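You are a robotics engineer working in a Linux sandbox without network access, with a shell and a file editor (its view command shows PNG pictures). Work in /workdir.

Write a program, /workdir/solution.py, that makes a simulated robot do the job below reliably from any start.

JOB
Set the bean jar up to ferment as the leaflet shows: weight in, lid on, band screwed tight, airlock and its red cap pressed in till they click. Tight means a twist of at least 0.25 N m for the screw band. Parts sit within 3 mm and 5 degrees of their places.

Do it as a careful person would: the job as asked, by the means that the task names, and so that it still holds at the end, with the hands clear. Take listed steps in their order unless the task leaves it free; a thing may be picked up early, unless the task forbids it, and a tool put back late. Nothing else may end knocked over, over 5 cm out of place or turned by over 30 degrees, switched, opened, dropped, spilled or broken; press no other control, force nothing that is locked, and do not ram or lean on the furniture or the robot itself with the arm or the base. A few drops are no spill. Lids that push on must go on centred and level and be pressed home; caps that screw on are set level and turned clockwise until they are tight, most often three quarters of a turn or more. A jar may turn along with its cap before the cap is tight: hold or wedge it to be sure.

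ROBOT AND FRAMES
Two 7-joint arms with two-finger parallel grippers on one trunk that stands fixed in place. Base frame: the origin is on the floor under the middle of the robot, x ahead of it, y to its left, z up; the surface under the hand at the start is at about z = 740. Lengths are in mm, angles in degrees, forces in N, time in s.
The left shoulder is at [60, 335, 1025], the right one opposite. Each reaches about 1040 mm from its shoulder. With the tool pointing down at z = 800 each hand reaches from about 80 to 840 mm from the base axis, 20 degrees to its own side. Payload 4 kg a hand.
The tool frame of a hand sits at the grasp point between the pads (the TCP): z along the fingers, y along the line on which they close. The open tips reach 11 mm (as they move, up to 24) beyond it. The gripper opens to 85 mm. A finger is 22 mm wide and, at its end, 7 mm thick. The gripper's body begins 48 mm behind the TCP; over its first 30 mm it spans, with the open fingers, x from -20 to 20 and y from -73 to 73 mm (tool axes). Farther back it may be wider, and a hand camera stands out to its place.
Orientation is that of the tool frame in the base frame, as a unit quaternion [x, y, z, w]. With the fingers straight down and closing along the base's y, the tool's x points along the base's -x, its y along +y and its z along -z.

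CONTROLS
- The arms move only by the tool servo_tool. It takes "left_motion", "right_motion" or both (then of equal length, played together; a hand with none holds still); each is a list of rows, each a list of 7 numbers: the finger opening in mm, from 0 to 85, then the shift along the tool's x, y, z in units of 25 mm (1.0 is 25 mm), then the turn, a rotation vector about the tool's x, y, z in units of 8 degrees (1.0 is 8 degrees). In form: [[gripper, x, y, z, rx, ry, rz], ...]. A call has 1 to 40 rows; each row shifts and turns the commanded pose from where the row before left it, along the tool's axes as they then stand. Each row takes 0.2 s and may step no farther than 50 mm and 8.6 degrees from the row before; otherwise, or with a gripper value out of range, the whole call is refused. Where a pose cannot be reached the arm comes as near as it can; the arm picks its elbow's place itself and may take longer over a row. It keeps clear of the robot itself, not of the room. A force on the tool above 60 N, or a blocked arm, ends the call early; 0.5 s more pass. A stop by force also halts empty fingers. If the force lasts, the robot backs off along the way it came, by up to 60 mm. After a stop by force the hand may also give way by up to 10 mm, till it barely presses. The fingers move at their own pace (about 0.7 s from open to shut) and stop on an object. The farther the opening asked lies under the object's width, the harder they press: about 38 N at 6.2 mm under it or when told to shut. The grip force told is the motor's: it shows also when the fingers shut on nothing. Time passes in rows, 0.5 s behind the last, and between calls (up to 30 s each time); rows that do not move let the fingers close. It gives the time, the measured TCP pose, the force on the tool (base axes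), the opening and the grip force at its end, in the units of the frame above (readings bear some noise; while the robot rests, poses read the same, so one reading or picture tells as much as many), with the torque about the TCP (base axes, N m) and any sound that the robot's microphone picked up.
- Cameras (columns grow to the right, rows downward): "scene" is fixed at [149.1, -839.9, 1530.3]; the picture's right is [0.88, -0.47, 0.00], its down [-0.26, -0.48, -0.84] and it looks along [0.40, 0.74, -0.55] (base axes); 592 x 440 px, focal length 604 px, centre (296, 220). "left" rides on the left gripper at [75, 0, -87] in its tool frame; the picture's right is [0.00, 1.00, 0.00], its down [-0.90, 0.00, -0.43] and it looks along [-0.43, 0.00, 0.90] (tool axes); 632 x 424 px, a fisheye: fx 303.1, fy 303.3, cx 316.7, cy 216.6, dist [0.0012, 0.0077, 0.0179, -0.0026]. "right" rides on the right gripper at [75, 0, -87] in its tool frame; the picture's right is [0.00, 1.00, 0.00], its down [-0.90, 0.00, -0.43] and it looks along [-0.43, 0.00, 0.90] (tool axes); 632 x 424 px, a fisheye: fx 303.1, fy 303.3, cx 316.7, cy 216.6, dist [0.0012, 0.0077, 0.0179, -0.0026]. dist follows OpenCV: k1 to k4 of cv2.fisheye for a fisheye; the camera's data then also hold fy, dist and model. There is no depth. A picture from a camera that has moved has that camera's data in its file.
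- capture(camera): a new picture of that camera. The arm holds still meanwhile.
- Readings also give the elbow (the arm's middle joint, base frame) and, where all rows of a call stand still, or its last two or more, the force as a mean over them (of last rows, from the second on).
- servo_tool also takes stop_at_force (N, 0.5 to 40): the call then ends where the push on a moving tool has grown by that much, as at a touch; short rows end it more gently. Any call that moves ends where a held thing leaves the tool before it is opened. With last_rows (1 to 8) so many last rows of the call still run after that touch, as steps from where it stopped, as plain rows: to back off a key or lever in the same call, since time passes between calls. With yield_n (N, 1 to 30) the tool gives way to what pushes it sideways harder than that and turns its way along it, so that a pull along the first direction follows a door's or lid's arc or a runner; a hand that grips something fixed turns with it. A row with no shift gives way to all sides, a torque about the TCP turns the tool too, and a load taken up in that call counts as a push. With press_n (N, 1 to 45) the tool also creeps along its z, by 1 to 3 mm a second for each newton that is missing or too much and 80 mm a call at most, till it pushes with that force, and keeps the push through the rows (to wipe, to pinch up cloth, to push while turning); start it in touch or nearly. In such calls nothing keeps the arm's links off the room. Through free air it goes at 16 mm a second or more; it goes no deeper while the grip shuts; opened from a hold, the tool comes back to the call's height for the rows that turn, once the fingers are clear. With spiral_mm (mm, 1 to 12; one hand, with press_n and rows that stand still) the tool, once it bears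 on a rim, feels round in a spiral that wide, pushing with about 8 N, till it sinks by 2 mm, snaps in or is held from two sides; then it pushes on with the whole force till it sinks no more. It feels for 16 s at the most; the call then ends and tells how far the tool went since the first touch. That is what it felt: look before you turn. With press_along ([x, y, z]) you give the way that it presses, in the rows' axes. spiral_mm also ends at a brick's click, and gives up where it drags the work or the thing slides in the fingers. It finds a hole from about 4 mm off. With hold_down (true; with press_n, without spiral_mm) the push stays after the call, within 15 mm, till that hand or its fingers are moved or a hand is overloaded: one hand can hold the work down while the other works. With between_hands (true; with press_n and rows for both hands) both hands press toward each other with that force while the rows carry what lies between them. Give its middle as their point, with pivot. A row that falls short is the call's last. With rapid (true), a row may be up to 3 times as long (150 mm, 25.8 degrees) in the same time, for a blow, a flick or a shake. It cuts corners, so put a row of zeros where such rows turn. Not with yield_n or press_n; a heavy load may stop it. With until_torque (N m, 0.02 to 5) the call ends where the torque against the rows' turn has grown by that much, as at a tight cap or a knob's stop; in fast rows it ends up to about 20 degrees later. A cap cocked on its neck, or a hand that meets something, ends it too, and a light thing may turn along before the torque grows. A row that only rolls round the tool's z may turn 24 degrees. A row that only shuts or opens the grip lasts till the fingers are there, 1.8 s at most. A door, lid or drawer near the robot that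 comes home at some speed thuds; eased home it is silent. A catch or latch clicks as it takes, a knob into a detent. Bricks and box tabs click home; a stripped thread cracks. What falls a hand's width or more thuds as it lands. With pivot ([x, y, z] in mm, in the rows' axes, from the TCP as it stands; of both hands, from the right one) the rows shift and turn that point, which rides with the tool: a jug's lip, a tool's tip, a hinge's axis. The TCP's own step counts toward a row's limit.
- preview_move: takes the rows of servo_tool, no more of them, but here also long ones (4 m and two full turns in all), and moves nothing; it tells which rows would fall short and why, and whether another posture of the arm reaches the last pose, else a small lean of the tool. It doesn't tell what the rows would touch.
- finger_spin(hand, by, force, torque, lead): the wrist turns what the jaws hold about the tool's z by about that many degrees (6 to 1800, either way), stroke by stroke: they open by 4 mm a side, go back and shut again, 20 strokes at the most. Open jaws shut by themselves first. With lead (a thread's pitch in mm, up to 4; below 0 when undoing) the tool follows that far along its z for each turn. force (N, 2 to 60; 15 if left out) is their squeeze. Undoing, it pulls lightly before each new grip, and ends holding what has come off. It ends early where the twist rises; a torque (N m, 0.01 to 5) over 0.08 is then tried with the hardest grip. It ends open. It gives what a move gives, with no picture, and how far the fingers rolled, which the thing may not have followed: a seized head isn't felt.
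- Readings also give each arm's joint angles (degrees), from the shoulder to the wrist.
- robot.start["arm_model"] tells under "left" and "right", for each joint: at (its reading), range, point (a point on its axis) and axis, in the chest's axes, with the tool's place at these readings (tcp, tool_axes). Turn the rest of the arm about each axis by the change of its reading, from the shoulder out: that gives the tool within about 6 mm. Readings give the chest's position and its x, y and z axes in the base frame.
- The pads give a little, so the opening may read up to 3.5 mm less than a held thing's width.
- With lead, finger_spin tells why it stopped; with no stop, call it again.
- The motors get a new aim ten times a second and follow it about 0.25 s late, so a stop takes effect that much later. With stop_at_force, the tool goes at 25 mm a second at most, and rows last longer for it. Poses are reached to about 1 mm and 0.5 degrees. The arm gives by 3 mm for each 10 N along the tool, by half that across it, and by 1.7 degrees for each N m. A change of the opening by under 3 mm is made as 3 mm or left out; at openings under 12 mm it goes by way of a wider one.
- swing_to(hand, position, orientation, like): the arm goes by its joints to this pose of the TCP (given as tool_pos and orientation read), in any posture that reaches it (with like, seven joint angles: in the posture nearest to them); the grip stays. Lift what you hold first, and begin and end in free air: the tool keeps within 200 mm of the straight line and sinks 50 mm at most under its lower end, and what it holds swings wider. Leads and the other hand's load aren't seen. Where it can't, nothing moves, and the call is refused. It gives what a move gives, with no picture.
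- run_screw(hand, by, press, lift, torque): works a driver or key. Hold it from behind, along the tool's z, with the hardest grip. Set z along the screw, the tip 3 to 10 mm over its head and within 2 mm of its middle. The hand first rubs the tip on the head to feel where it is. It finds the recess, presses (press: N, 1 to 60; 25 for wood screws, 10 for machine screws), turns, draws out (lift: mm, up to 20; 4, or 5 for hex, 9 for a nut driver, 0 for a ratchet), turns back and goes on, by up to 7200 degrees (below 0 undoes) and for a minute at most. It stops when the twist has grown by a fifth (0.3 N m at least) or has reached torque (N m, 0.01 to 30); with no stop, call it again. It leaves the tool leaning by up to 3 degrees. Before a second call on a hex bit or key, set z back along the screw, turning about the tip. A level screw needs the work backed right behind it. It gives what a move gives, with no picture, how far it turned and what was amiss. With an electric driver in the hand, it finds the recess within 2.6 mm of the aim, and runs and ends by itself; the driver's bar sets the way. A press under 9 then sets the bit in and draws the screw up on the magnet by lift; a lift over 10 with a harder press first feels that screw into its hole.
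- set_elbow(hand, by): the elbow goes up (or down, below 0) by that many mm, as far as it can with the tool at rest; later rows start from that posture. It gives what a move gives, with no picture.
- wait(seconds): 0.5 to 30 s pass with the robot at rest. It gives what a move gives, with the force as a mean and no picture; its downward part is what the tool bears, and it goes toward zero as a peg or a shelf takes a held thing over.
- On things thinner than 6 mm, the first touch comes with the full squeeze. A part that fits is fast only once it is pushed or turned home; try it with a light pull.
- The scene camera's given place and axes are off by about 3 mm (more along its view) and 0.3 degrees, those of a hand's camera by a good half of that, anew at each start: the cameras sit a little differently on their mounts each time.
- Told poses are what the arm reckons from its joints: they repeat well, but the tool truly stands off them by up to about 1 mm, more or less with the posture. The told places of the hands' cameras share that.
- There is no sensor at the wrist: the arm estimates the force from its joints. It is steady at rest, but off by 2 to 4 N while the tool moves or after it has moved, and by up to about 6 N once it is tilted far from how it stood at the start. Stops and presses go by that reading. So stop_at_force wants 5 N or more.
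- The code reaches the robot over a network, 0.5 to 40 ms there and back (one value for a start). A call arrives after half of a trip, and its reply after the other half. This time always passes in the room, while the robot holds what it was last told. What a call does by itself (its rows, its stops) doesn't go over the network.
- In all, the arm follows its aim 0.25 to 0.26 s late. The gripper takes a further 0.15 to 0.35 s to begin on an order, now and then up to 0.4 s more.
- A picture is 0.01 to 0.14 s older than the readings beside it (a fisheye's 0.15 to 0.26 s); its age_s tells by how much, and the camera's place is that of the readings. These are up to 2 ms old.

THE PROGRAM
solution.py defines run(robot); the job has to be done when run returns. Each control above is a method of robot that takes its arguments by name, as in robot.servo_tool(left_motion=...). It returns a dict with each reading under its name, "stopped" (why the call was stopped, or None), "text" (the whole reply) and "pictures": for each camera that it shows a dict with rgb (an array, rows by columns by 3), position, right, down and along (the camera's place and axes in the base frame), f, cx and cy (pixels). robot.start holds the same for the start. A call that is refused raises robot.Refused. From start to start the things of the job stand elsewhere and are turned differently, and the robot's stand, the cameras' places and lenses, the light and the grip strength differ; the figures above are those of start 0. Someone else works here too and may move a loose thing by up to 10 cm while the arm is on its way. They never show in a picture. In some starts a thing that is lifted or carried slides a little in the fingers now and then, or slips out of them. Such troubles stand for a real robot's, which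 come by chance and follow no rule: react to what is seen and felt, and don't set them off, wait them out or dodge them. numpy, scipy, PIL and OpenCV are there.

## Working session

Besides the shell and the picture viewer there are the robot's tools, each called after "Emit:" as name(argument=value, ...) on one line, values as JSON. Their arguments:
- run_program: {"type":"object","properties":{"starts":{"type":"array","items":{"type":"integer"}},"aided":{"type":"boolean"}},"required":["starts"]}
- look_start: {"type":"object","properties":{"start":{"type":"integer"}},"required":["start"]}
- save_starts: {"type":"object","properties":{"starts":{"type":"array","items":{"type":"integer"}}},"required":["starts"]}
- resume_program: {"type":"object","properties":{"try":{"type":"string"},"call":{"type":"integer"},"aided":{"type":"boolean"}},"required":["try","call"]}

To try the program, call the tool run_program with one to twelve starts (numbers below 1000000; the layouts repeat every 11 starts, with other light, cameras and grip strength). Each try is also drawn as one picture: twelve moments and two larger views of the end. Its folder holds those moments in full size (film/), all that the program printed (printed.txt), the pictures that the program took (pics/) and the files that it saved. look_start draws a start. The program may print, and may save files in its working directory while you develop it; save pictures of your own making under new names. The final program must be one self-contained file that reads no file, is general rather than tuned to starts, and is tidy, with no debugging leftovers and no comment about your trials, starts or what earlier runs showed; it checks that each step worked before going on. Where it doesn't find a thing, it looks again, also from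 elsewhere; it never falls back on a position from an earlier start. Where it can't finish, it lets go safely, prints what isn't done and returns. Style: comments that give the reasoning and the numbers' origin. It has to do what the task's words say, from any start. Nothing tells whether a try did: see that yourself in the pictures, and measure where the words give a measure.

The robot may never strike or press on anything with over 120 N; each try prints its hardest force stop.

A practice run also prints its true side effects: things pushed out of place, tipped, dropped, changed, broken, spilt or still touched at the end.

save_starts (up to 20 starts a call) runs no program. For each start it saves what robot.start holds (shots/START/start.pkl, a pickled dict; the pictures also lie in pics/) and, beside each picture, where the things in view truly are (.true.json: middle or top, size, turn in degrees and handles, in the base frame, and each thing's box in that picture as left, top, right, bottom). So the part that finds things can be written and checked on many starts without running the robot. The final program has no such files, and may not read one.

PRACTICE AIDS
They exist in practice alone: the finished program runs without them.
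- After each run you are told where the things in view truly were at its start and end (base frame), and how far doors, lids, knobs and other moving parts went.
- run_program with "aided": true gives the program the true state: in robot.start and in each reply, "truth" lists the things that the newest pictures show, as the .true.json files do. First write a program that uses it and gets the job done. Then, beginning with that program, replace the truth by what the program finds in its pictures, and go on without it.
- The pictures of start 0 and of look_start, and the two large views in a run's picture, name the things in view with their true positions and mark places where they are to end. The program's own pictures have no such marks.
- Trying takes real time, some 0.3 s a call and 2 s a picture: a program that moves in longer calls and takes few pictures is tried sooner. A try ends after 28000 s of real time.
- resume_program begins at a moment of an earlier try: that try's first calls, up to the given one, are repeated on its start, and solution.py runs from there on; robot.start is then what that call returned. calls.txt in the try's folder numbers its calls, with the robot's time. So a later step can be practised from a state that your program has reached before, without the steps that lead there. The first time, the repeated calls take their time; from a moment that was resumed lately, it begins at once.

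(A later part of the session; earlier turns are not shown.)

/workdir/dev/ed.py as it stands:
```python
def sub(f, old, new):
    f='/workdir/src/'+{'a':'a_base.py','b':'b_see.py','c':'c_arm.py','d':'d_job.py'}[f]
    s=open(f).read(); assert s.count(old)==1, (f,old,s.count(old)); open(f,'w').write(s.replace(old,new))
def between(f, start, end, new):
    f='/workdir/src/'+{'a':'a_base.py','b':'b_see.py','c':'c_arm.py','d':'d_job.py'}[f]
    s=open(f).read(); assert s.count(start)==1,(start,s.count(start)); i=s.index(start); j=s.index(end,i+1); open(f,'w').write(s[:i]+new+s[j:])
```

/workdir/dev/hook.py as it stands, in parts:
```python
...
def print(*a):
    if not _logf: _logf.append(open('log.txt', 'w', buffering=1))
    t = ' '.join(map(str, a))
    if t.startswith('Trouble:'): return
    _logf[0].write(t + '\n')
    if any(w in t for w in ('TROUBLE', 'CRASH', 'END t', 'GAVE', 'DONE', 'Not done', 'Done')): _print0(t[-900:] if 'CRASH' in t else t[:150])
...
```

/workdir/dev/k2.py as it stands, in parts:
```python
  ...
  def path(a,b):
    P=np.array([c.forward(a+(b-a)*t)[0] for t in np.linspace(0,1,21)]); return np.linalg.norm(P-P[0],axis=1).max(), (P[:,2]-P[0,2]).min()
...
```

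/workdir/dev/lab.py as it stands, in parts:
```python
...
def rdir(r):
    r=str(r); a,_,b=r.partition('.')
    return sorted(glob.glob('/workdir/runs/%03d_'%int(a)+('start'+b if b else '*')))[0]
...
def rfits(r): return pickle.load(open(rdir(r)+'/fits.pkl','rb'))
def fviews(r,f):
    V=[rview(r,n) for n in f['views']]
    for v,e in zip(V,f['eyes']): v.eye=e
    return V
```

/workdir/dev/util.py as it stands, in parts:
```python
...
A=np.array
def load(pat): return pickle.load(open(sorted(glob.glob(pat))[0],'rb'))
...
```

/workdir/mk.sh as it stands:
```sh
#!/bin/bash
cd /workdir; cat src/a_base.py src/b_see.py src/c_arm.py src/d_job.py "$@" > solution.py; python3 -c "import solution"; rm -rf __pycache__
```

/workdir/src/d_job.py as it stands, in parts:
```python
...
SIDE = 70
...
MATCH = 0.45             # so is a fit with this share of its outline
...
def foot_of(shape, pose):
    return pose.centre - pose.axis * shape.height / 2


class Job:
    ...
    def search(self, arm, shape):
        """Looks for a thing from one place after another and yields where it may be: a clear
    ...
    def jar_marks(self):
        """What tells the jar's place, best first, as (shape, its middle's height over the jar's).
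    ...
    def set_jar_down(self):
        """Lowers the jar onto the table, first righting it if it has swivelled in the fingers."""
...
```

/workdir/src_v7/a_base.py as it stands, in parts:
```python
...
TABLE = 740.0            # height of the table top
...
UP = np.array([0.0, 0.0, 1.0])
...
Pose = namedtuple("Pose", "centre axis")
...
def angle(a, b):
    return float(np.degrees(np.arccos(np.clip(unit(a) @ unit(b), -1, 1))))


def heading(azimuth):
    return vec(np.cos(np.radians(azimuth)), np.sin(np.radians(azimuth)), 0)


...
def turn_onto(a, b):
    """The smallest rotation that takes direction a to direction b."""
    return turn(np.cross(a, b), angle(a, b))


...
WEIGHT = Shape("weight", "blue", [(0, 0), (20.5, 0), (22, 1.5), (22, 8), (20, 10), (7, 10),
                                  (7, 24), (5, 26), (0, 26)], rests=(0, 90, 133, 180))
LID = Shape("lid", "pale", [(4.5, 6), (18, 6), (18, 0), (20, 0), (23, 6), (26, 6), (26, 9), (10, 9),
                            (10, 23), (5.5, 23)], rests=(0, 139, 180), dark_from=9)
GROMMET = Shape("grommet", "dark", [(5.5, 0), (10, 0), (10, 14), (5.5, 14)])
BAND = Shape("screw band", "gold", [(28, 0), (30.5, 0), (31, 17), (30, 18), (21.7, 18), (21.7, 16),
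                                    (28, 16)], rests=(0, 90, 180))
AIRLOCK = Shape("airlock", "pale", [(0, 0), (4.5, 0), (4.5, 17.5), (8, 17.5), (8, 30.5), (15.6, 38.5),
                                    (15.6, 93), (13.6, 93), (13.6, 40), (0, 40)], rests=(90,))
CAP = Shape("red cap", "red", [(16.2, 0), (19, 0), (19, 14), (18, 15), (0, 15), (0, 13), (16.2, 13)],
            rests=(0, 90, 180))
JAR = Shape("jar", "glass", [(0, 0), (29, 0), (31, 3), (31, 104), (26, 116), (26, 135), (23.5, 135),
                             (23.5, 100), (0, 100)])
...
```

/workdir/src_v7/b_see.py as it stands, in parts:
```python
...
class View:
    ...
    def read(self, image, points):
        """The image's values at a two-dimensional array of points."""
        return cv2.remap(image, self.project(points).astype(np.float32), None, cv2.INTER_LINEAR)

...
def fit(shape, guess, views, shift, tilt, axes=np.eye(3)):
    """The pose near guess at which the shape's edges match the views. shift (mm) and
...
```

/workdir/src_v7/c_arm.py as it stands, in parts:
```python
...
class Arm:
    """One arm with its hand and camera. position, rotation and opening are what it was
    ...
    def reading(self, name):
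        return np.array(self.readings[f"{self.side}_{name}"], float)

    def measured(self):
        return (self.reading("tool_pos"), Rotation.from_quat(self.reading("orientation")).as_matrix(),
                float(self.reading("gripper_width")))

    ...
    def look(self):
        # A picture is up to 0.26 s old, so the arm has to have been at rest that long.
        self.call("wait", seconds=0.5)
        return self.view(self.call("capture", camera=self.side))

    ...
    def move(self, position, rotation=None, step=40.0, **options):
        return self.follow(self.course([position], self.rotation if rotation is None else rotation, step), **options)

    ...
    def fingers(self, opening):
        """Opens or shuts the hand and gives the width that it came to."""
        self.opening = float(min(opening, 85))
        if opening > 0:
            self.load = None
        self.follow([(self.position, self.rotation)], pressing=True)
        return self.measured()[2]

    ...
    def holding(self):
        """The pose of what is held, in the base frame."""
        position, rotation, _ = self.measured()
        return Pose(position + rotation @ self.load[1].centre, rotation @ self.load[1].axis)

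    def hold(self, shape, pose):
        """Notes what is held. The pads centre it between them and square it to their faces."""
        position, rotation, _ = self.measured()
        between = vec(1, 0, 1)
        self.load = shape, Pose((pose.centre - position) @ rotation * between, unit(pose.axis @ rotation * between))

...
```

View /workdir/view/c.png

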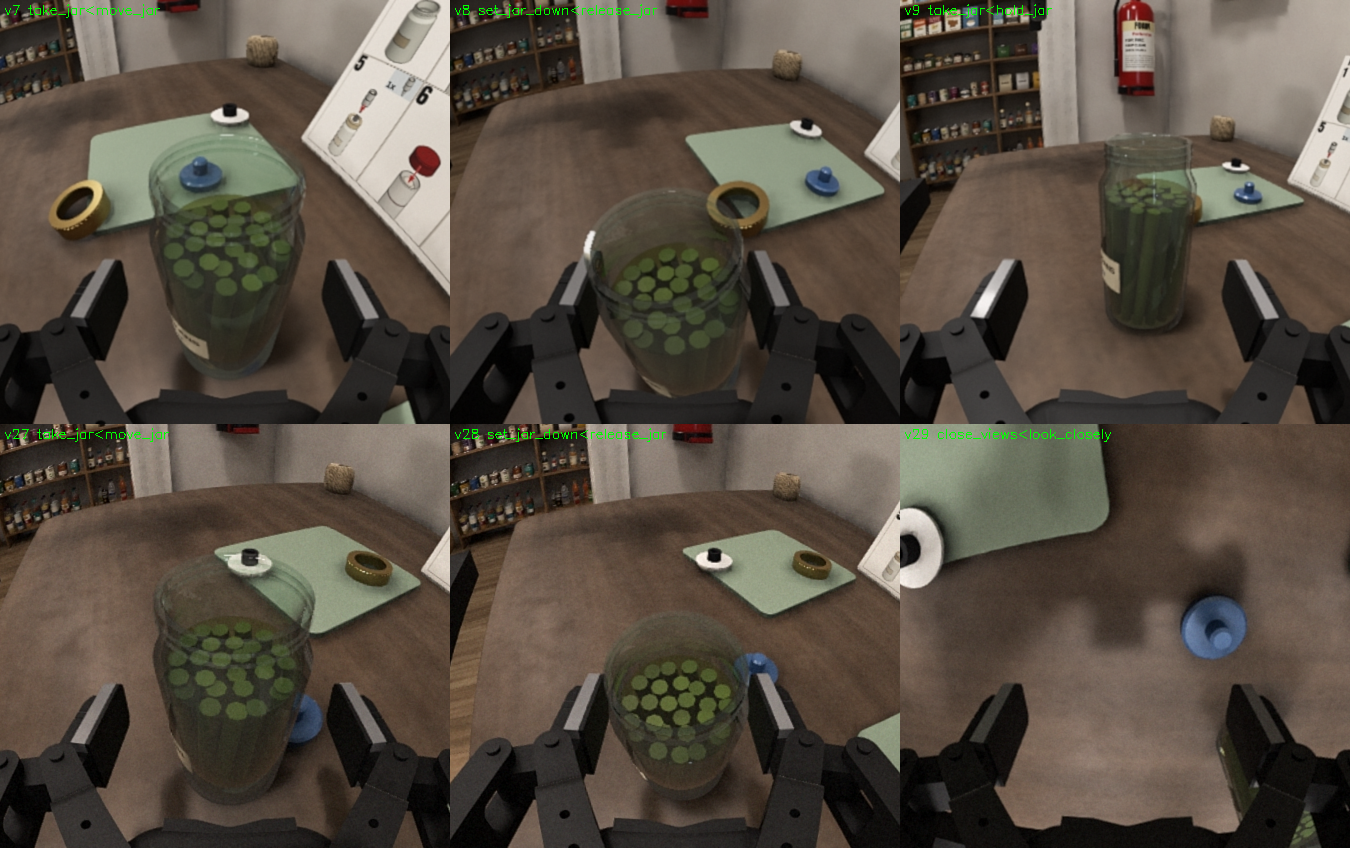

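```bash
cd /workdir/dev && cat > t19.py <<'E'
# offline: the jar's fit at set-down with a second guess, slid down to the table
from lab import *
from multiprocessing import Pool
RISE={'JAR':0,'GROMMET':878-740+(14-135)/2,'BAND':862.5-740+(18-135)/2}
def job(a):
    r,f=a
    try: V=fviews(r,f)
    except Exception: return None
    sh=globals()[f['shape']]; c,ax=f['guess']; t=V[0].truth.get('bean jar')
    if not t: return None
    rise=RISE[f['shape']]; foot=c[2]-rise-67.5; out=[]
    for drop in (0,foot-TABLE-2):
        g=fit(sh,Pose(c-drop*UP,ax),V,shift=(8,0.3,4),tilt=(6,0.5,6),axes=f['axes'])
        out.append((g.support,g.merit,angle(g.axis,UP),g.centre-rise*g.axis-A(t['centre'],float)))
    return r,f['shape'],t['tilt'],foot+67.5-t['centre'][2],out
J=[]
for d in sorted(glob.glob('/workdir/runs/04[1-7]_*')):
    if not os.path.exists(d+'/fits.pkl'): continue
    r='%d.%s'%(int(d.split('/')[-1][:3]),d.split('start')[-1])
    J+=[(r,f) for f in rfits(r) if f['who'].startswith('set_jar_down')]
with Pool(8) as p: R=[x for x in p.map(job,J) if x]
print(len(R))
for r,s,tt,slid,out in R:
    if tt>2 or slid>4 or out[1][1]>out[0][1]+5 or out[0][0]<0.5:
        print('%-6s %-7s tt %2d slid %4.1f |'%(r,s,tt,slid),' | '.join('s %.2f m %4.0f tilt %4.1f err %s'%(a,b,c,np.round(e).astype(int)) for a,b,c,e in out))
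E
sed -i '2a import os' t19.py; OMP_NUM_THREADS=1 python3 t19.py
```

```text
143
41.76  BAND    tt  6 slid 14.9 | s 0.33 m  -57 tilt  1.3 err [ 1 -7  4] | s 0.30 m  -81 tilt  4.6 err [ 6  7 -3]
41.82  JAR     tt  3 slid 15.5 | s 0.39 m  -56 tilt  4.3 err [ 0  6 25] | s 0.68 m   66 tilt 10.0 err [0 6 2]
41.82  BAND    tt  0 slid 14.4 | s 0.75 m  116 tilt  0.6 err [ 0  1 -1] | s 0.75 m  116 tilt  0.6 err [ 0  1 -1]
41.83  BAND    tt  0 slid -0.7 | s 0.76 m  104 tilt  0.3 err [-1  0  0] | s 0.77 m  133 tilt  1.3 err [-1  1  0]
42.87  JAR     tt  1 slid  5.3 | s 0.82 m  103 tilt  1.2 err [ 0 -1  1] | s 0.84 m  106 tilt  1.2 err [0 0 1]
42.87  BAND    tt  4 slid  1.7 | s 0.76 m  123 tilt  2.4 err [1 2 0] | s 0.76 m  126 tilt  2.4 err [1 2 0]
42.92  JAR     tt  0 slid -0.6 | s 0.61 m   68 tilt  1.8 err [0 2 0] | s 0.62 m   80 tilt  2.0 err [ 0  2 -1]
42.94  JAR     tt  0 slid  0.4 | s 0.68 m   57 tilt  3.3 err [ 0  2 -1] | s 0.71 m   77 tilt  0.9 err [0 1 0]
43.74  JAR     tt  0 slid -0.2 | s 0.69 m   81 tilt  0.8 err [0 1 1] | s 0.72 m   88 tilt  0.9 err [0 1 1]
43.76  JAR     tt  5 slid 13.9 | s 0.29 m  -80 tilt  9.1 err [-2  3 21] | s 0.48 m   -2 tilt  2.7 err [ 0  8 -4]
43.76  BAND    tt  0 slid 15.2 | s 0.76 m  127 tilt  1.1 err [1 1 0] | s 0.77 m  127 tilt  1.1 err [1 1 0]
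43.79  JAR     tt  0 slid 13.2 | s 0.91 m  115 tilt  0.6 err [1 0 1] | s 0.90 m  117 tilt  0.6 err [1 0 1]
43.82  JAR     tt  3 slid  1.7 | s 0.75 m  117 tilt  2.6 err [0 0 0] | s 0.75 m  117 tilt  2.5 err [0 0 0]
45.1   JAR     tt  1 slid -0.8 | s 0.70 m   88 tilt  0.8 err [0 0 1] | s 0.72 m   94 tilt  0.8 err [0 0 1]
45.2   JAR     tt 10 slid 12.6 | s 0.31 m  -89 tilt  6.4 err [-2  8 19] | s 0.51 m   30 tilt  9.3 err [-1 10 -4]
45.2   JAR     tt  0 slid  0.2 | s 0.74 m   73 tilt  0.5 err [-1 -1  1] | s 0.76 m   78 tilt  0.5 err [-1  0  1]
45.3   JAR     tt  3 slid -1.1 | s 0.79 m  101 tilt  2.5 err [ 2 -2  0] | s 0.77 m   93 tilt  2.5 err [ 2 -2  0]
46.10  BAND    tt  1 slid  6.5 | s 0.73 m  119 tilt  2.2 err [1 2 0] | s 0.72 m  117 tilt  2.2 err [1 2 0]
46.2   BAND    tt  0 slid  6.2 | s 0.74 m  126 tilt  1.4 err [0 1 1] | s 0.74 m  126 tilt  1.4 err [0 1 1]
46.3   GROMMET tt  0 slid -0.5 | s 0.70 m   36 tilt  0.7 err [ 1 -1  1] | s 0.84 m   45 tilt  1.7 err [2 1 0]
46.8   GROMMET tt  1 slid 24.9 | s 0.22 m  -33 tilt  0.6 err [ 1 -5 23] | s 0.30 m  -18 tilt  5.7 err [ 0 -7 -1]
47.0   JAR     tt  0 slid  0.5 | s 0.60 m   54 tilt  0.7 err [0 0 1] | s 0.62 m   60 tilt  0.8 err [0 0 1]
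47.1   BAND    tt  0 slid -0.3 | s 0.73 m   91 tilt  0.0 err [0 0 0] | s 0.73 m  101 tilt  0.1 err [0 0 0]
47.21  BAND    tt  4 slid  2.2 | s 0.74 m  122 tilt  3.5 err [0 0 0] | s 0.73 m  120 tilt  3.5 err [0 0 0]
47.4   JAR     tt 10 slid 24.4 | s 0.35 m  -66 tilt  6.2 err [-4 -5 32] | s 0.49 m    3 tilt  9.3 err [-3 -1  2]
47.8   JAR     tt  8 slid 14.4 | s 0.30 m  -72 tilt 10.7 err [-2  3 15] | s 0.48 m    1 tilt  3.9 err [ 0  9 -5]
47.8   BAND    tt  0 slid  5.1 | s 0.75 m  130 tilt  1.7 err [3 1 0] | s 0.75 m  130 tilt  1.7 err [3 1 0]
```

```bash
cd /workdir/dev && python3 - <<'E'
s=open('t19.py').read()
s=s.replace("""    for drop in (0,foot-TABLE-2):
        g=fit(sh,Pose(c-drop*UP,ax),V,shift=(8,0.3,4),tilt=(6,0.5,6),axes=f['axes'])""","""    for drop,side in ((0,0.3),(foot-TABLE-2,5)):
        g=fit(sh,Pose(c-drop*UP,ax),V,shift=(8,side,6 if side>1 else 4),tilt=(6,side+0.2,6),axes=f['axes'])""")
s=s.replace("or out[1][1]>out[0][1]+5 or","or (out[1][1]>out[0][1]+5 and out[1][2]>3) or")
open('t20.py','w').write(s)
E
OMP_NUM_THREADS=1 python3 t20.py
```

```text
143
41.76  BAND    tt  6 slid 14.9 | s 0.33 m  -57 tilt  1.3 err [ 1 -7  4] | s 0.76 m  129 tilt  5.7 err [1 2 0]
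41.82  JAR     tt  3 slid 15.5 | s 0.39 m  -56 tilt  4.3 err [ 0  6 25] | s 0.70 m   65 tilt  9.4 err [0 5 2]
41.82  BAND    tt  0 slid 14.4 | s 0.75 m  116 tilt  0.6 err [ 0  1 -1] | s 0.74 m  111 tilt  0.8 err [ 0  2 -1]
42.87  JAR     tt  1 slid  5.3 | s 0.82 m  103 tilt  1.2 err [ 0 -1  1] | s 0.82 m   99 tilt  1.5 err [1 0 1]
42.87  BAND    tt  4 slid  1.7 | s 0.76 m  123 tilt  2.4 err [1 2 0] | s 0.76 m  127 tilt  2.4 err [1 2 0]
43.76  JAR     tt  5 slid 13.9 | s 0.29 m  -80 tilt  9.1 err [-2  3 21] | s 0.88 m  111 tilt  5.3 err [ 0 -1  1]
43.76  BAND    tt  0 slid 15.2 | s 0.76 m  127 tilt  1.1 err [1 1 0] | s 0.77 m  129 tilt  1.2 err [1 1 0]
43.79  JAR     tt  0 slid 13.2 | s 0.91 m  115 tilt  0.6 err [1 0 1] | s 0.86 m  108 tilt  0.6 err [1 0 1]
43.82  JAR     tt  3 slid  1.7 | s 0.75 m  117 tilt  2.6 err [0 0 0] | s 0.73 m   84 tilt  1.2 err [1 2 0]
45.2   JAR     tt 10 slid 12.6 | s 0.31 m  -89 tilt  6.4 err [-2  8 19] | s 0.57 m   44 tilt 12.5 err [0 5 2]
45.3   JAR     tt  3 slid -1.1 | s 0.79 m  101 tilt  2.5 err [ 2 -2  0] | s 0.71 m   82 tilt  2.8 err [ 2 -2  0]
46.10  BAND    tt  1 slid  6.5 | s 0.73 m  119 tilt  2.2 err [1 2 0] | s 0.72 m  118 tilt  2.2 err [1 2 0]
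46.2   BAND    tt  0 slid  6.2 | s 0.74 m  126 tilt  1.4 err [0 1 1] | s 0.77 m  136 tilt  1.4 err [0 1 1]
46.8   GROMMET tt  1 slid 24.9 | s 0.22 m  -33 tilt  0.6 err [ 1 -5 23] | s 0.59 m    4 tilt  4.0 err [ 8 -2 -4]
47.21  BAND    tt  4 slid  2.2 | s 0.74 m  122 tilt  3.5 err [0 0 0] | s 0.74 m  121 tilt  3.5 err [0 0 0]
47.4   JAR     tt 10 slid 24.4 | s 0.35 m  -66 tilt  6.2 err [-4 -5 32] | s 0.88 m  104 tilt 10.7 err [-1  0  2]
47.8   JAR     tt  8 slid 14.4 | s 0.30 m  -72 tilt 10.7 err [-2  3 15] | s 0.87 m  112 tilt  7.5 err [ 1 -1  0]
47.8   BAND    tt  0 slid  5.1 | s 0.75 m  130 tilt  1.7 err [3 1 0] | s 0.75 m  129 tilt  1.7 err [3 1 0]
```

```bash
cd /workdir && python3 - <<'E'
import sys; sys.path.insert(0,'dev')
from ed import *
between('d','    def set_jar_down(self):','        arm.shift((TABLE - 3 - foot_of(JAR','''    def set_jar_down(self):
        """Lowers the jar onto the table, first righting it if it has swivelled in the fingers."""
        arm = self.right
        shape, rise = self.jar_marks()[0]
        # A jar that does not show where it was gripped has slid down and dragged its foot,
        # which may tilt it sideways too. Lifted clear again, it shows how it hangs now.
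        for slid, lift, sway in ((0, 0, 0.4), (foot_of(JAR, arm.holding())[2] - TABLE - 2, 8, 5)):
            arm.shift(lift * UP, step=4)
            view, held = arm.look(), arm.holding()
            found = fit(shape, Pose(held.centre + rise * held.axis - slid * UP, held.axis), [view],
                        shift=(8, sway, max(sway, 4)), tilt=(6, sway, 6), axes=arm.rotation)
            if found.support > MATCH:
                break
        if found.support > MATCH and angle(found.axis, UP) > 3:
            arm.hold(JAR, Pose(found.centre - rise * found.axis, found.axis))
            arm.move(arm.position, turn_onto(found.axis, UP) @ arm.rotation)
''')
E
awk 'length>120' src/*.py
for r in 047_start8:60.3 047_start4:185.1 045_start2:59.3 043_start76:68.5 041_start76:643.7 041_start82:58.5 046_start8:322.8; do d=${r%%:*}; t=${r##*:}; echo "== $d $t"; python3 - <<E
import re
L=open('/workdir/runs/$d/calls.txt').read().split('\n')
k=[i for i,l in enumerate(L) if re.search(r'(?<![\d.])$t(?!\d)',l)]
if k:
    for l in L[max(k[0]-3,0):k[0]+2]: print(l[:130])
else: print(L[:3])
E
done
```

```text
== 047_start8 60.3
31 54.6 s servo_tool
32 55.7 s servo_tool
33 59.3 s servo_tool
34 60.3 s wait
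35 60.3 s capture
== 047_start4 185.1
119 180.1 s servo_tool
120 181.6 s servo_tool
121 184.0 s servo_tool
122 185.1 s wait
123 185.1 s capture
== 045_start2 59.3
31 51.8 s servo_tool
32 53.6 s servo_tool
33 58.3 s servo_tool
34 59.3 s wait
35 59.3 s capture
== 043_start76 68.5
33 62.1 s servo_tool
34 63.2 s servo_tool
35 67.5 s servo_tool
36 68.5 s wait
37 68.5 s capture
== 041_start76 643.7
426 637.1 s servo_tool
427 638.3 s servo_tool
428 642.7 s servo_tool
429 643.7 s wait
430 643.7 s capture
== 041_start82 58.5
31 52.4 s servo_tool
32 53.5 s servo_tool
33 57.4 s servo_tool
34 58.5 s wait
35 58.5 s capture
== 046_start8 322.8
226 318.1 s servo_tool
227 320.0 s servo_tool
228 321.8 s servo_tool
229 322.8 s wait
230 322.8 s capture
```

```bash
cd /workdir/dev && cat > mkslid.py <<'E'
from lab import *
cases={}
for r,t in (('47.8',60.3),('47.4',185.1),('45.2',59.3),('43.76',68.5),('41.76',643.7),('41.82',58.5),('46.8',322.8)):
    F=[f for f in rfits(r) if f['who'].startswith('set_jar_down') and f['fit'][2]<0.45][0]
    d=pickle.load(open(rdir(r)+'/v%03d.pkl'%F['views'][0],'rb'))
    rise={'JAR':0,'GROMMET':878-740+(14-135)/2,'BAND':862.5-740+(18-135)/2}[F['shape']]
    c,ax=F['guess']; cases[round(t-1.0,1)]=dict(shape=F['shape'],c=(c-rise*ax).tolist(),ax=ax.tolist(),mount=d['mount'].tolist(),cast=d['cast'].tolist())
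s=start(0)
open('slid.py','w').write('''

# ======== development: resumes with the jar slid in the fingers (not part of the final program)
_CASES = %r
_MODEL = %r
def _run0(robot):
    case = _CASES[min(_CASES, key=lambda t: abs(t - robot.start['time']))]
    class R:
        Refused = robot.Refused
        start = dict(robot.start); start.setdefault('arm_model', _MODEL)
        def __getattr__(self, k): return getattr(robot, k)
    view0, Arm.view = Arm.view, lambda s, r: None
    job = Job(R()); Arm.view = view0; arm = job.right
    arm.mount, arm.cast, arm.opening, arm.level = np.array(case['mount']), np.array(case['cast']), 0.0, True
    job.mounted = dict(JAR=[], GROMMET=[WEIGHT, LID], BAND=[WEIGHT, LID, BAND, AIRLOCK, CAP])[case['shape']]; job.screwed = True
    arm.hold(JAR, Pose(np.array(case['c']), np.array(case['ax']))); job.jar = np.array(case['c'])
    def tell(w):
        t = arm.look().truth.get('bean jar'); print('DONE', w, t and (t['centre'], t['tilt']), 'w', arm.measured()[2], 'F', arm.reading('contact_force'))
    tell('before'); job.set_jar_down(); tell('down'); arm.fingers(85); tell('open'); arm.shift(-75 * heading(SIDE)); tell('away')
    print('DONE thinks', job.jar)
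''' % (cases, {k:{kk:np.array(vv).tolist() for kk,vv in v.items()} for k,v in s['arm_model'].items() if k in ('left','right')}))
print(list(cases))
E
python3 mkslid.py && cd .. && ./mk.sh dev/hook.py dev/slid.py
```

```text
[59.3, 184.1, 58.3, 67.5, 642.7, 57.5, 321.8]
```

Emit:
resume_program(try="047_start8", call=33, aided=true)

```text
start 8: the program ran to its end; ended at 73 s after 18 calls; force stops 0; side effects: none; picture: runs/048_start8/film.png
truly, at the start (base frame, mm): bean jar middle [677.0, -80.0, 807.0], turned -83.0 degrees; pickle weight middle [707.0, 84.0, 761.0], turned 102.0 degrees; vented lid middle [785.0, 209.0, 759.0], turned 65.0 degrees; screw band middle [583.0, 75.0, 755.0], turned -46.0 degrees; airlock middle [651.0, -363.0, 764.0], turned -16.0 degrees; airlock cap middle [713.0, -303.0, 755.0], turned -138.0 degrees
truly, at the end (base frame, mm): bean jar middle [468.0, -50.0, 807.0], turned -82.0 degrees; pickle weight middle [707.0, 84.0, 761.0], turned 102.0 degrees; vented lid middle [785.0, 209.0, 759.0], turned 65.0 degrees; screw band middle [583.0, 75.0, 755.0], turned -46.0 degrees; airlock middle [651.0, -363.0, 764.0], turned -16.0 degrees; airlock cap middle [713.0, -303.0, 755.0], turned -138.0 degrees; pale green peg board middle [689.0, -265.0, 754.0], turned -96.0 degrees; pale green board middle [698.0, 146.0, 744.0], turned -91.0 degrees
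DONE before ([476.0, -50.0, 811.0], 8) w 62.8 F [3.6 -0.5 8.3]
DONE down ([468.0, -49.0, 808.0], 1) w 62.8 F [0.3 -0.3 -1.8]
DONE open ([468.0, -50.0, 807.0], 0) w 85.1 F [-0.2 0.0 2.0]
DONE away ([468.0, -50.0, 807.0], 0) w 85.1 F [0.6 -0.3 2.7]
DONE thinks [466.9 -48.5 807.5]
END t 73 calls 18 pics 6
```

Emit:
resume_program(try="047_start4", call=121, aided=true)

```text
start 4: the program ran to its end; ended at 196 s after 17 calls; force stops 0; side effects: none; picture: runs/049_start4/film.png
truly, at the start (base frame, mm): bean jar middle [661.0, -13.0, 807.0], turned -105.0 degrees; pickle weight middle [766.0, 251.0, 761.0], turned 171.0 degrees; vented lid middle [582.0, 176.0, 759.0], turned 99.0 degrees; screw band middle [727.0, 125.0, 757.0], turned 172.0 degrees; airlock middle [710.0, -279.0, 764.0], turned 137.0 degrees; airlock cap middle [793.0, -138.0, 752.0], turned -126.0 degrees
truly, at the end (base frame, mm): bean jar middle [433.0, -83.0, 807.0], turned -107.0 degrees; pickle weight middle [532.0, -22.0, 753.0], turned -162.0 degrees; vented lid middle [582.0, 176.0, 759.0], turned 99.0 degrees; screw band middle [727.0, 125.0, 757.0], turned 172.0 degrees; airlock middle [710.0, -279.0, 764.0], turned 137.0 degrees; airlock cap middle [793.0, -138.0, 752.0], turned -126.0 degrees; pale green peg board middle [676.0, -231.0, 754.0], turned -96.0 degrees; pale green board middle [680.0, 164.0, 744.0], turned -79.0 degrees
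DONE before ([429.0, -92.0, 811.0], 10) w 60.8 F [1.1 2.5 7.3]
DONE down ([427.0, -93.0, 811.0], 9) w 60.8 F [0.2 1.4 -2.3]
DONE open ([433.0, -83.0, 807.0], 0) w 85.2 F [-0.3 1.8 2.0]
DONE away ([433.0, -83.0, 807.0], 0) w 85.2 F [-0.2 0.2 3.0]
DONE thinks [419.4 -110.2 807.5]
END t 196 calls 17 pics 6
```

Emit:
resume_program(try="045_start2", call=33, aided=true)

```text
start 2: the program ran to its end; ended at 72 s after 18 calls; force stops 0; side effects: none; picture: runs/050_start2/film.png
truly, at the start (base frame, mm): bean jar middle [729.0, -91.0, 807.0], turned -74.0 degrees; pickle weight middle [770.0, 90.0, 761.0], turned -16.0 degrees; vented lid middle [627.0, 19.0, 756.0], turned -161.0 degrees; screw band middle [669.0, 142.0, 757.0], turned 18.0 degrees; airlock middle [743.0, -195.0, 764.0], turned -109.0 degrees; airlock cap middle [708.0, -350.0, 755.0], turned 172.0 degrees
truly, at the end (base frame, mm): bean jar middle [464.0, -57.0, 807.0], turned -82.0 degrees; pickle weight middle [770.0, 90.0, 761.0], turned -16.0 degrees; vented lid middle [627.0, 19.0, 756.0], turned -161.0 degrees; screw band middle [669.0, 142.0, 757.0], turned 18.0 degrees; airlock middle [743.0, -195.0, 764.0], turned -109.0 degrees; airlock cap middle [708.0, -350.0, 755.0], turned 172.0 degrees; pale green peg board middle [730.0, -272.0, 754.0], turned -94.0 degrees; pale green board middle [746.0, 110.0, 744.0], turned -90.0 degrees
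DONE before ([474.0, -56.0, 811.0], 10) w 63.1 F [0.8 -0.9 1.9]
DONE down ([465.0, -56.0, 808.0], 2) w 63.1 F [-1.0 1.0 -5.3]
DONE open ([464.0, -57.0, 807.0], 0) w 85.2 F [-2.0 0.6 -1.2]
DONE away ([464.0, -57.0, 807.0], 0) w 85.2 F [-1.0 0.2 -2.1]
DONE thinks [462.2 -51.5 807.5]
END t 72 calls 18 pics 6
```

```bash
cd /workdir && grep -h -E "fit|TOUCH" runs/04[89]_*/log.txt runs/050_*/log.txt | cut -c1-200; cd dev; cat > t21.py <<'E'
from lab import *
for r in ('48.8','49.4','50.2'):
    f=rfits(r)[1]; V=fviews(r,f); c,ax=f['guess']; t=V[0].truth['bean jar']; print(r,t['centre'],t['tilt'],c)
    for sh,ti in (((8,5,5),(6,5,6)),((8,8,8),(6,6,6)),((5,8,12),(8,8,8))):
      for d in (0,-12,12):
        g=fit(JAR,Pose(c+d*heading(70),ax),V,shift=sh,tilt=ti,axes=f['axes']); print('  ',sh,d,'s %.2f m %.0f tilt %.1f'%(g.support,g.merit,angle(g.axis,UP)),g.centre-A(t['centre'],float))
E
python3 t21.py
```

```text
  62.1   fit0 jar     set_jar_down<run v[1] s 0.29 m -83 c [474.2 -46.7 826.7] d [1.5 4.2 1.2] tilt 11.2 err [-1.8 3.3 15.7] tt 8
  64.2   fit1 jar     set_jar_down<run v[2] s 0.85 m 113 c [473.7 -50.8 814.0] d [3.8 -0.1 1.6] tilt 6.7 err [1.7 -0.8 1.0] tt 7
 186.8   fit0 jar     set_jar_down<run v[1] s 0.38 m -54 c [425.0 -96.5 842.6] d [4.6 13.0 7.3] tilt 6.1 err [-4.0 -4.5 31.6] tt 10
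 188.9   fit1 jar     set_jar_down<run v[2] s 0.29 m -28 c [415.3 -103.0 820.1] d [-4.1 7.4 7.2] tilt 6.3 err [-11.7 -10.0 6.1] tt 10
  61.0   fit0 jar     set_jar_down<run v[1] s 0.31 m -89 c [472.5 -46.9 829.7] d [0.8 1.8 6.1] tilt 7.2 err [-1.5 9.1 18.7] tt 10
  63.1   fit1 jar     set_jar_down<run v[2] s 0.59 m 28 c [475.5 -52.2 814.4] d [4.9 -3.9 0.1] tilt 10.9 err [2.5 3.8 -1.6] tt 9
48.8 [472.0, -50.0, 813.0] 7 [469.9  -50.73 812.45]
   (8, 5, 5) 0 s 0.85 m 113 tilt 6.7 [ 1.68 -0.83  1.03]
   (8, 5, 5) -12 s 0.69 m 68 tilt 6.7 [ 1.48 -1.63  1.92]
   (8, 5, 5) 12 s 0.48 m 28 tilt 9.7 [1.96 5.74 1.38]
   (8, 8, 8) 0 s 0.85 m 116 tilt 6.7 [ 1.68 -0.83  1.04]
   (8, 8, 8) -12 s 0.85 m 115 tilt 6.7 [ 1.67 -0.89  1.07]
   (8, 8, 8) 12 s 0.86 m 117 tilt 6.8 [ 1.72 -0.75  0.97]
   (5, 8, 12) 0 s 0.85 m 116 tilt 6.7 [ 1.69 -0.83  1.03]
   (5, 8, 12) -12 s 0.76 m 78 tilt 7.4 [ 2.35 -0.17  1.42]
   (5, 8, 12) 12 s 0.86 m 117 tilt 6.7 [ 1.72 -0.78  1.01]
49.4 [427.0, -93.0, 814.0] 10 [ 419.39 -110.39  812.92]
   (8, 5, 5) 0 s 0.29 m -28 tilt 6.3 [-11.74 -10.03   6.09]
   (8, 5, 5) -12 s 0.20 m -67 tilt 3.3 [-21.2  -23.91  -3.68]
   (8, 5, 5) 12 s 0.81 m 78 tilt 10.5 [0.14 0.3  1.92]
   (8, 8, 8) 0 s 0.82 m 83 tilt 10.5 [0.1  0.28 1.89]
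   (8, 8, 8) -12 s 0.40 m -42 tilt 4.9 [  6.49 -26.82   1.27]
   (8, 8, 8) 12 s 0.81 m 78 tilt 10.5 [0.16 0.33 1.86]
   (5, 8, 12) 0 s 0.70 m 62 tilt 9.1 [ 1.3   2.28 -0.8 ]
   (5, 8, 12) -12 s 0.25 m -59 tilt 1.2 [-21.72 -23.38  -1.98]
   (5, 8, 12) 12 s 0.80 m 81 tilt 10.4 [0.25 0.51 1.61]
50.2 [473.0, -56.0, 816.0] 9 [470.57 -48.25 814.36]
   (8, 5, 5) 0 s 0.59 m 28 tilt 10.9 [ 2.47  3.82 -1.57]
   (8, 5, 5) -12 s 0.69 m 83 tilt 10.2 [0.27 1.04 1.44]
   (8, 5, 5) 12 s 0.42 m -21 tilt 5.7 [  0.77  11.81 -10.98]
   (8, 8, 8) 0 s 0.74 m 96 tilt 9.7 [-0.04  0.39  1.07]
   (8, 8, 8) -12 s 0.71 m 87 tilt 10.3 [0.35 1.07 1.29]
   (8, 8, 8) 12 s 0.51 m 13 tilt 8.5 [ 1.46  5.52 -6.1 ]
   (5, 8, 12) 0 s 0.65 m 78 tilt 10.2 [0.28 0.77 1.03]
   (5, 8, 12) -12 s 0.76 m 75 tilt 12.8 [0.93 3.44 2.31]
   (5, 8, 12) 12 s 0.40 m -21 tilt 10.6 [ 1.53  3.17 -5.27]
```

```bash
cd /workdir && python3 - <<'E'
import sys; sys.path.insert(0,'dev')
from ed import *
sub('d','- TABLE - 2, 8, 5)):','- TABLE - 2, 8, 8)):')
E
./mk.sh dev/hook.py dev/slid.py
```

```text
(no output)
```

Emit:
resume_program(try="047_start4", call=121, aided=true)

```text
start 4: the program ran to its end; ended at 197 s after 18 calls; force stops 0; side effects: none; picture: runs/051_start4/film.png
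truly, at the start (base frame, mm): bean jar middle [661.0, -13.0, 807.0], turned -105.0 degrees; pickle weight middle [766.0, 251.0, 761.0], turned 171.0 degrees; vented lid middle [582.0, 176.0, 759.0], turned 99.0 degrees; screw band middle [727.0, 125.0, 757.0], turned 172.0 degrees; airlock middle [710.0, -279.0, 764.0], turned 137.0 degrees; airlock cap middle [793.0, -138.0, 752.0], turned -126.0 degrees
truly, at the end (base frame, mm): bean jar middle [423.0, -101.0, 807.0], turned -106.0 degrees; pickle weight middle [532.0, -22.0, 753.0], turned -162.0 degrees; vented lid middle [582.0, 176.0, 759.0], turned 99.0 degrees; screw band middle [727.0, 125.0, 757.0], turned 172.0 degrees; airlock middle [710.0, -279.0, 764.0], turned 137.0 degrees; airlock cap middle [793.0, -138.0, 752.0], turned -126.0 degrees; pale green peg board middle [676.0, -231.0, 754.0], turned -96.0 degrees; pale green board middle [680.0, 164.0, 744.0], turned -79.0 degrees
DONE before ([429.0, -92.0, 811.0], 10) w 60.8 F [1.0 2.5 7.3]
DONE down ([423.0, -100.0, 808.0], 0) w 60.8 F [0.0 2.6 -1.9]
DONE open ([423.0, -101.0, 807.0], 0) w 85.2 F [-0.1 2.3 2.4]
DONE away ([423.0, -101.0, 807.0], 0) w 85.2 F [-0.5 1.5 2.3]
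DONE thinks [421.4 -99.7 807.5]
END t 197 calls 18 pics 6
```

Emit:
resume_program(try="041_start82", call=33, aided=true)

```text
refused: try: one of 047_start4, 047_start21, 047_start14, 047_start1, 047_start8, 047_start20, 047_start13, 047_start18, 048_start8, 049_start4, 050_start2, 051_start4
```

Emit:
resume_program(try="046_start8", call=228, aided=true)

```text
start 8: the program ran to its end; ended at 335 s after 18 calls; force stops 0; side effects: none; picture: runs/052_start8/film.png
truly, at the start (base frame, mm): bean jar middle [677.0, -80.0, 807.0], turned -83.0 degrees; pickle weight middle [707.0, 84.0, 761.0], turned 102.0 degrees; vented lid middle [785.0, 209.0, 759.0], turned 65.0 degrees; screw band middle [583.0, 75.0, 755.0], turned -46.0 degrees; airlock middle [651.0, -363.0, 764.0], turned -16.0 degrees; airlock cap middle [713.0, -303.0, 755.0], turned -138.0 degrees
truly, at the end (base frame, mm): bean jar middle [431.0, -106.0, 807.0], turned -82.0 degrees; pickle weight middle [432.0, -105.0, 855.0], turned 121.0 degrees; vented lid middle [433.0, -106.0, 883.0], turned 72.0 degrees; screw band middle [488.0, 14.0, 749.0], turned 26.0 degrees; airlock middle [651.0, -363.0, 764.0], turned -16.0 degrees; airlock cap middle [713.0, -303.0, 755.0], turned -138.0 degrees; pale green peg board middle [689.0, -265.0, 754.0], turned -96.0 degrees; pale green board middle [698.0, 146.0, 744.0], turned -91.0 degrees
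DONE before ([420.0, -104.0, 814.0], 1) w 61.2 F [0.3 -0.9 -1.9]
DONE down ([425.0, -105.0, 810.0], 5) w 61.2 F [1.1 0.0 -2.9]
DONE open ([431.0, -106.0, 807.0], 0) w 84.8 F [0.9 -1.1 3.6]
DONE away ([431.0, -106.0, 807.0], 0) w 84.8 F [1.5 -0.4 2.6]
DONE thinks [428.9 -100.7 807.5]
END t 335 calls 18 pics 6
```

Emit:
resume_program(try="041_start76", call=428, aided=true)

```text
refused: try: one of 047_start21, 047_start14, 047_start1, 047_start8, 047_start20, 047_start13, 047_start18, 048_start8, 049_start4, 050_start2, 051_start4, 052_start8
```

```bash
cd /workdir && ./mk.sh && rm -rf src_v7 && cp -r src src_v7 && cp solution.py final_v7.py && md5sum solution.py && diff final_v6.py solution.py; awk 'length>120' solution.py; python3 -m pyflakes solution.py 2>&1 | head
```

```text
32ca7cd816c5e640d012ae057e345535  solution.py
92a93,95
> CAMERA = vec(75, 0, -87)                    # its nominal place in the tool frame
> 
> 
959a963
>         self.screwed = False                # whether the band has been turned down its thread
1089c1093
<         to about 1 mm. Each variant looks from another side."""
---
>         to about 1 mm. Each variant looks from another side, past the jar if it can."""
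1091,1102c1095,1113
<         for distance in (80, 130, 190):
<             for roll in np.roll([0, 40, -40, 80, -80], -variant):
<                 for lean in (0, 12, 24, 36):
<                     rotation = tool_frame(bearing + roll, lean, bearing)
<                     ends = [place + rotation @ [0, aside, -distance] for aside in (-55, 55)]
<                     if all(arm.chain.at_ease(end, rotation) and lowest(boxes, end, rotation) > BOARD + 30
<                            and clearance(boxes, end, rotation, points) > 20 for end in ends):
<                         views = []
<                         for end in sorted(ends, key=lambda end: norm(end - arm.position)):
<                             self.travel(arm, end, rotation)
<                             views.append(arm.look())
<                         return views
---
>         tall = points[points[:, 2] > place[2] + 60]
> 
>         def suits(end, rotation, must_see_all):
>             # A part fills 8 degrees to each side of the line of sight; 0.99 is the cosine.
>             eye = end + rotation @ CAMERA
>             hidden = must_see_all and np.any(unit(tall - eye) @ unit(place - eye) > 0.99)
>             return (not hidden and lowest(boxes, end, rotation) > BOARD + 30 and arm.chain.at_ease(end, rotation)
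>                     and clearance(boxes, end, rotation, points) > 20)
> 
>         for must_see_all, distance, roll, lean in itertools.product(
>                 (True, False), (80, 130, 190), np.roll([0, 40, -40, 80, -80], -variant), (0, 12, 24, 36)):
>             rotation = tool_frame(bearing + roll, lean, bearing)
>             ends = [place + rotation @ [0, aside, -distance] for aside in (-55, 55)]
>             if all(suits(end, rotation, must_see_all) for end in ends):
>                 views = []
>                 for end in sorted(ends, key=lambda end: norm(end - arm.position)):
>                     self.travel(arm, end, rotation)
>                     views.append(arm.look())
>                 return views
1104a1116,1119
>     def beside_jar(self, pose):
>         """Whether a part lies on the table within 73 mm of the jar: what a hand spans to each side."""
>         return pose.centre[2] < BOARD + 60 and norm((pose.centre - self.jar) * FLAT) < JAR.radius + 73
> 
1107,1108c1122,1123
<         known = [self.places[shape]] if shape in self.places else []
<         for lead in itertools.chain(known, self.search(arm, shape)):
---
>         last = self.places.get(shape)
>         for lead in itertools.chain([last] if last else [], self.search(arm, shape)):
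1115a1131,1133
>             if lead is not last and self.beside_jar(lead):
>                 self.places[shape] = lead
>                 raise Unreachable(f"the jar keeps the {arm.side} hand from a clear look at the {shape.name}")
1261,1262c1279,1280
<         """Takes away what may keep the hand from a part: the other hand, and any part
<         that lies so near it that a finger, 22 mm wide, may not fit between them."""
---
>         """Takes away what may keep the hand from a part: the other hand, the jar, and any
>         part that lies so near it that a finger, 22 mm wide, may not fit between them."""
1265a1284,1287
>             if self.beside_jar(self.places[shape]):
>                 self.find_jar(self.right)
>                 self.move_jar(self.free_spot(WORK_SPOT, []))
>                 self.park(self.right)
1316c1338
<             marks += [(BAND, SEATS[BAND].home)]
---
>             marks += [(BAND, SEATS[BAND].home if self.screwed else SEATS[BAND].entered)]
1378,1380c1400,1409
<         (shape, rise), held = self.jar_marks()[0], arm.holding()
<         found = fit(shape, Pose(held.centre + rise * held.axis, held.axis), [arm.look()],
<                     shift=(8, 0.3, 4), tilt=(6, 0.5, 6), axes=arm.rotation)
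---
>         shape, rise = self.jar_marks()[0]
>         # A jar that does not show where it was gripped has slid down and dragged its foot,
>         # which may tilt it sideways too. Lifted clear again, it shows how it hangs now.
>         for slid, lift, sway in ((0, 0, 0.4), (foot_of(JAR, arm.holding())[2] - TABLE - 2, 8, 8)):
>             arm.shift(lift * UP, step=4)
>             view, held = arm.look(), arm.holding()
>             found = fit(shape, Pose(held.centre + rise * held.axis - slid * UP, held.axis), [view],
>                         shift=(8, sway, max(sway, 4)), tilt=(6, sway, 6), axes=arm.rotation)
>             if found.support > MATCH:
>                 break
1568a1598
>         self.screwed = True
1628a1659
>             self.park(self.right)
python3.13: No module named pyflakes
```

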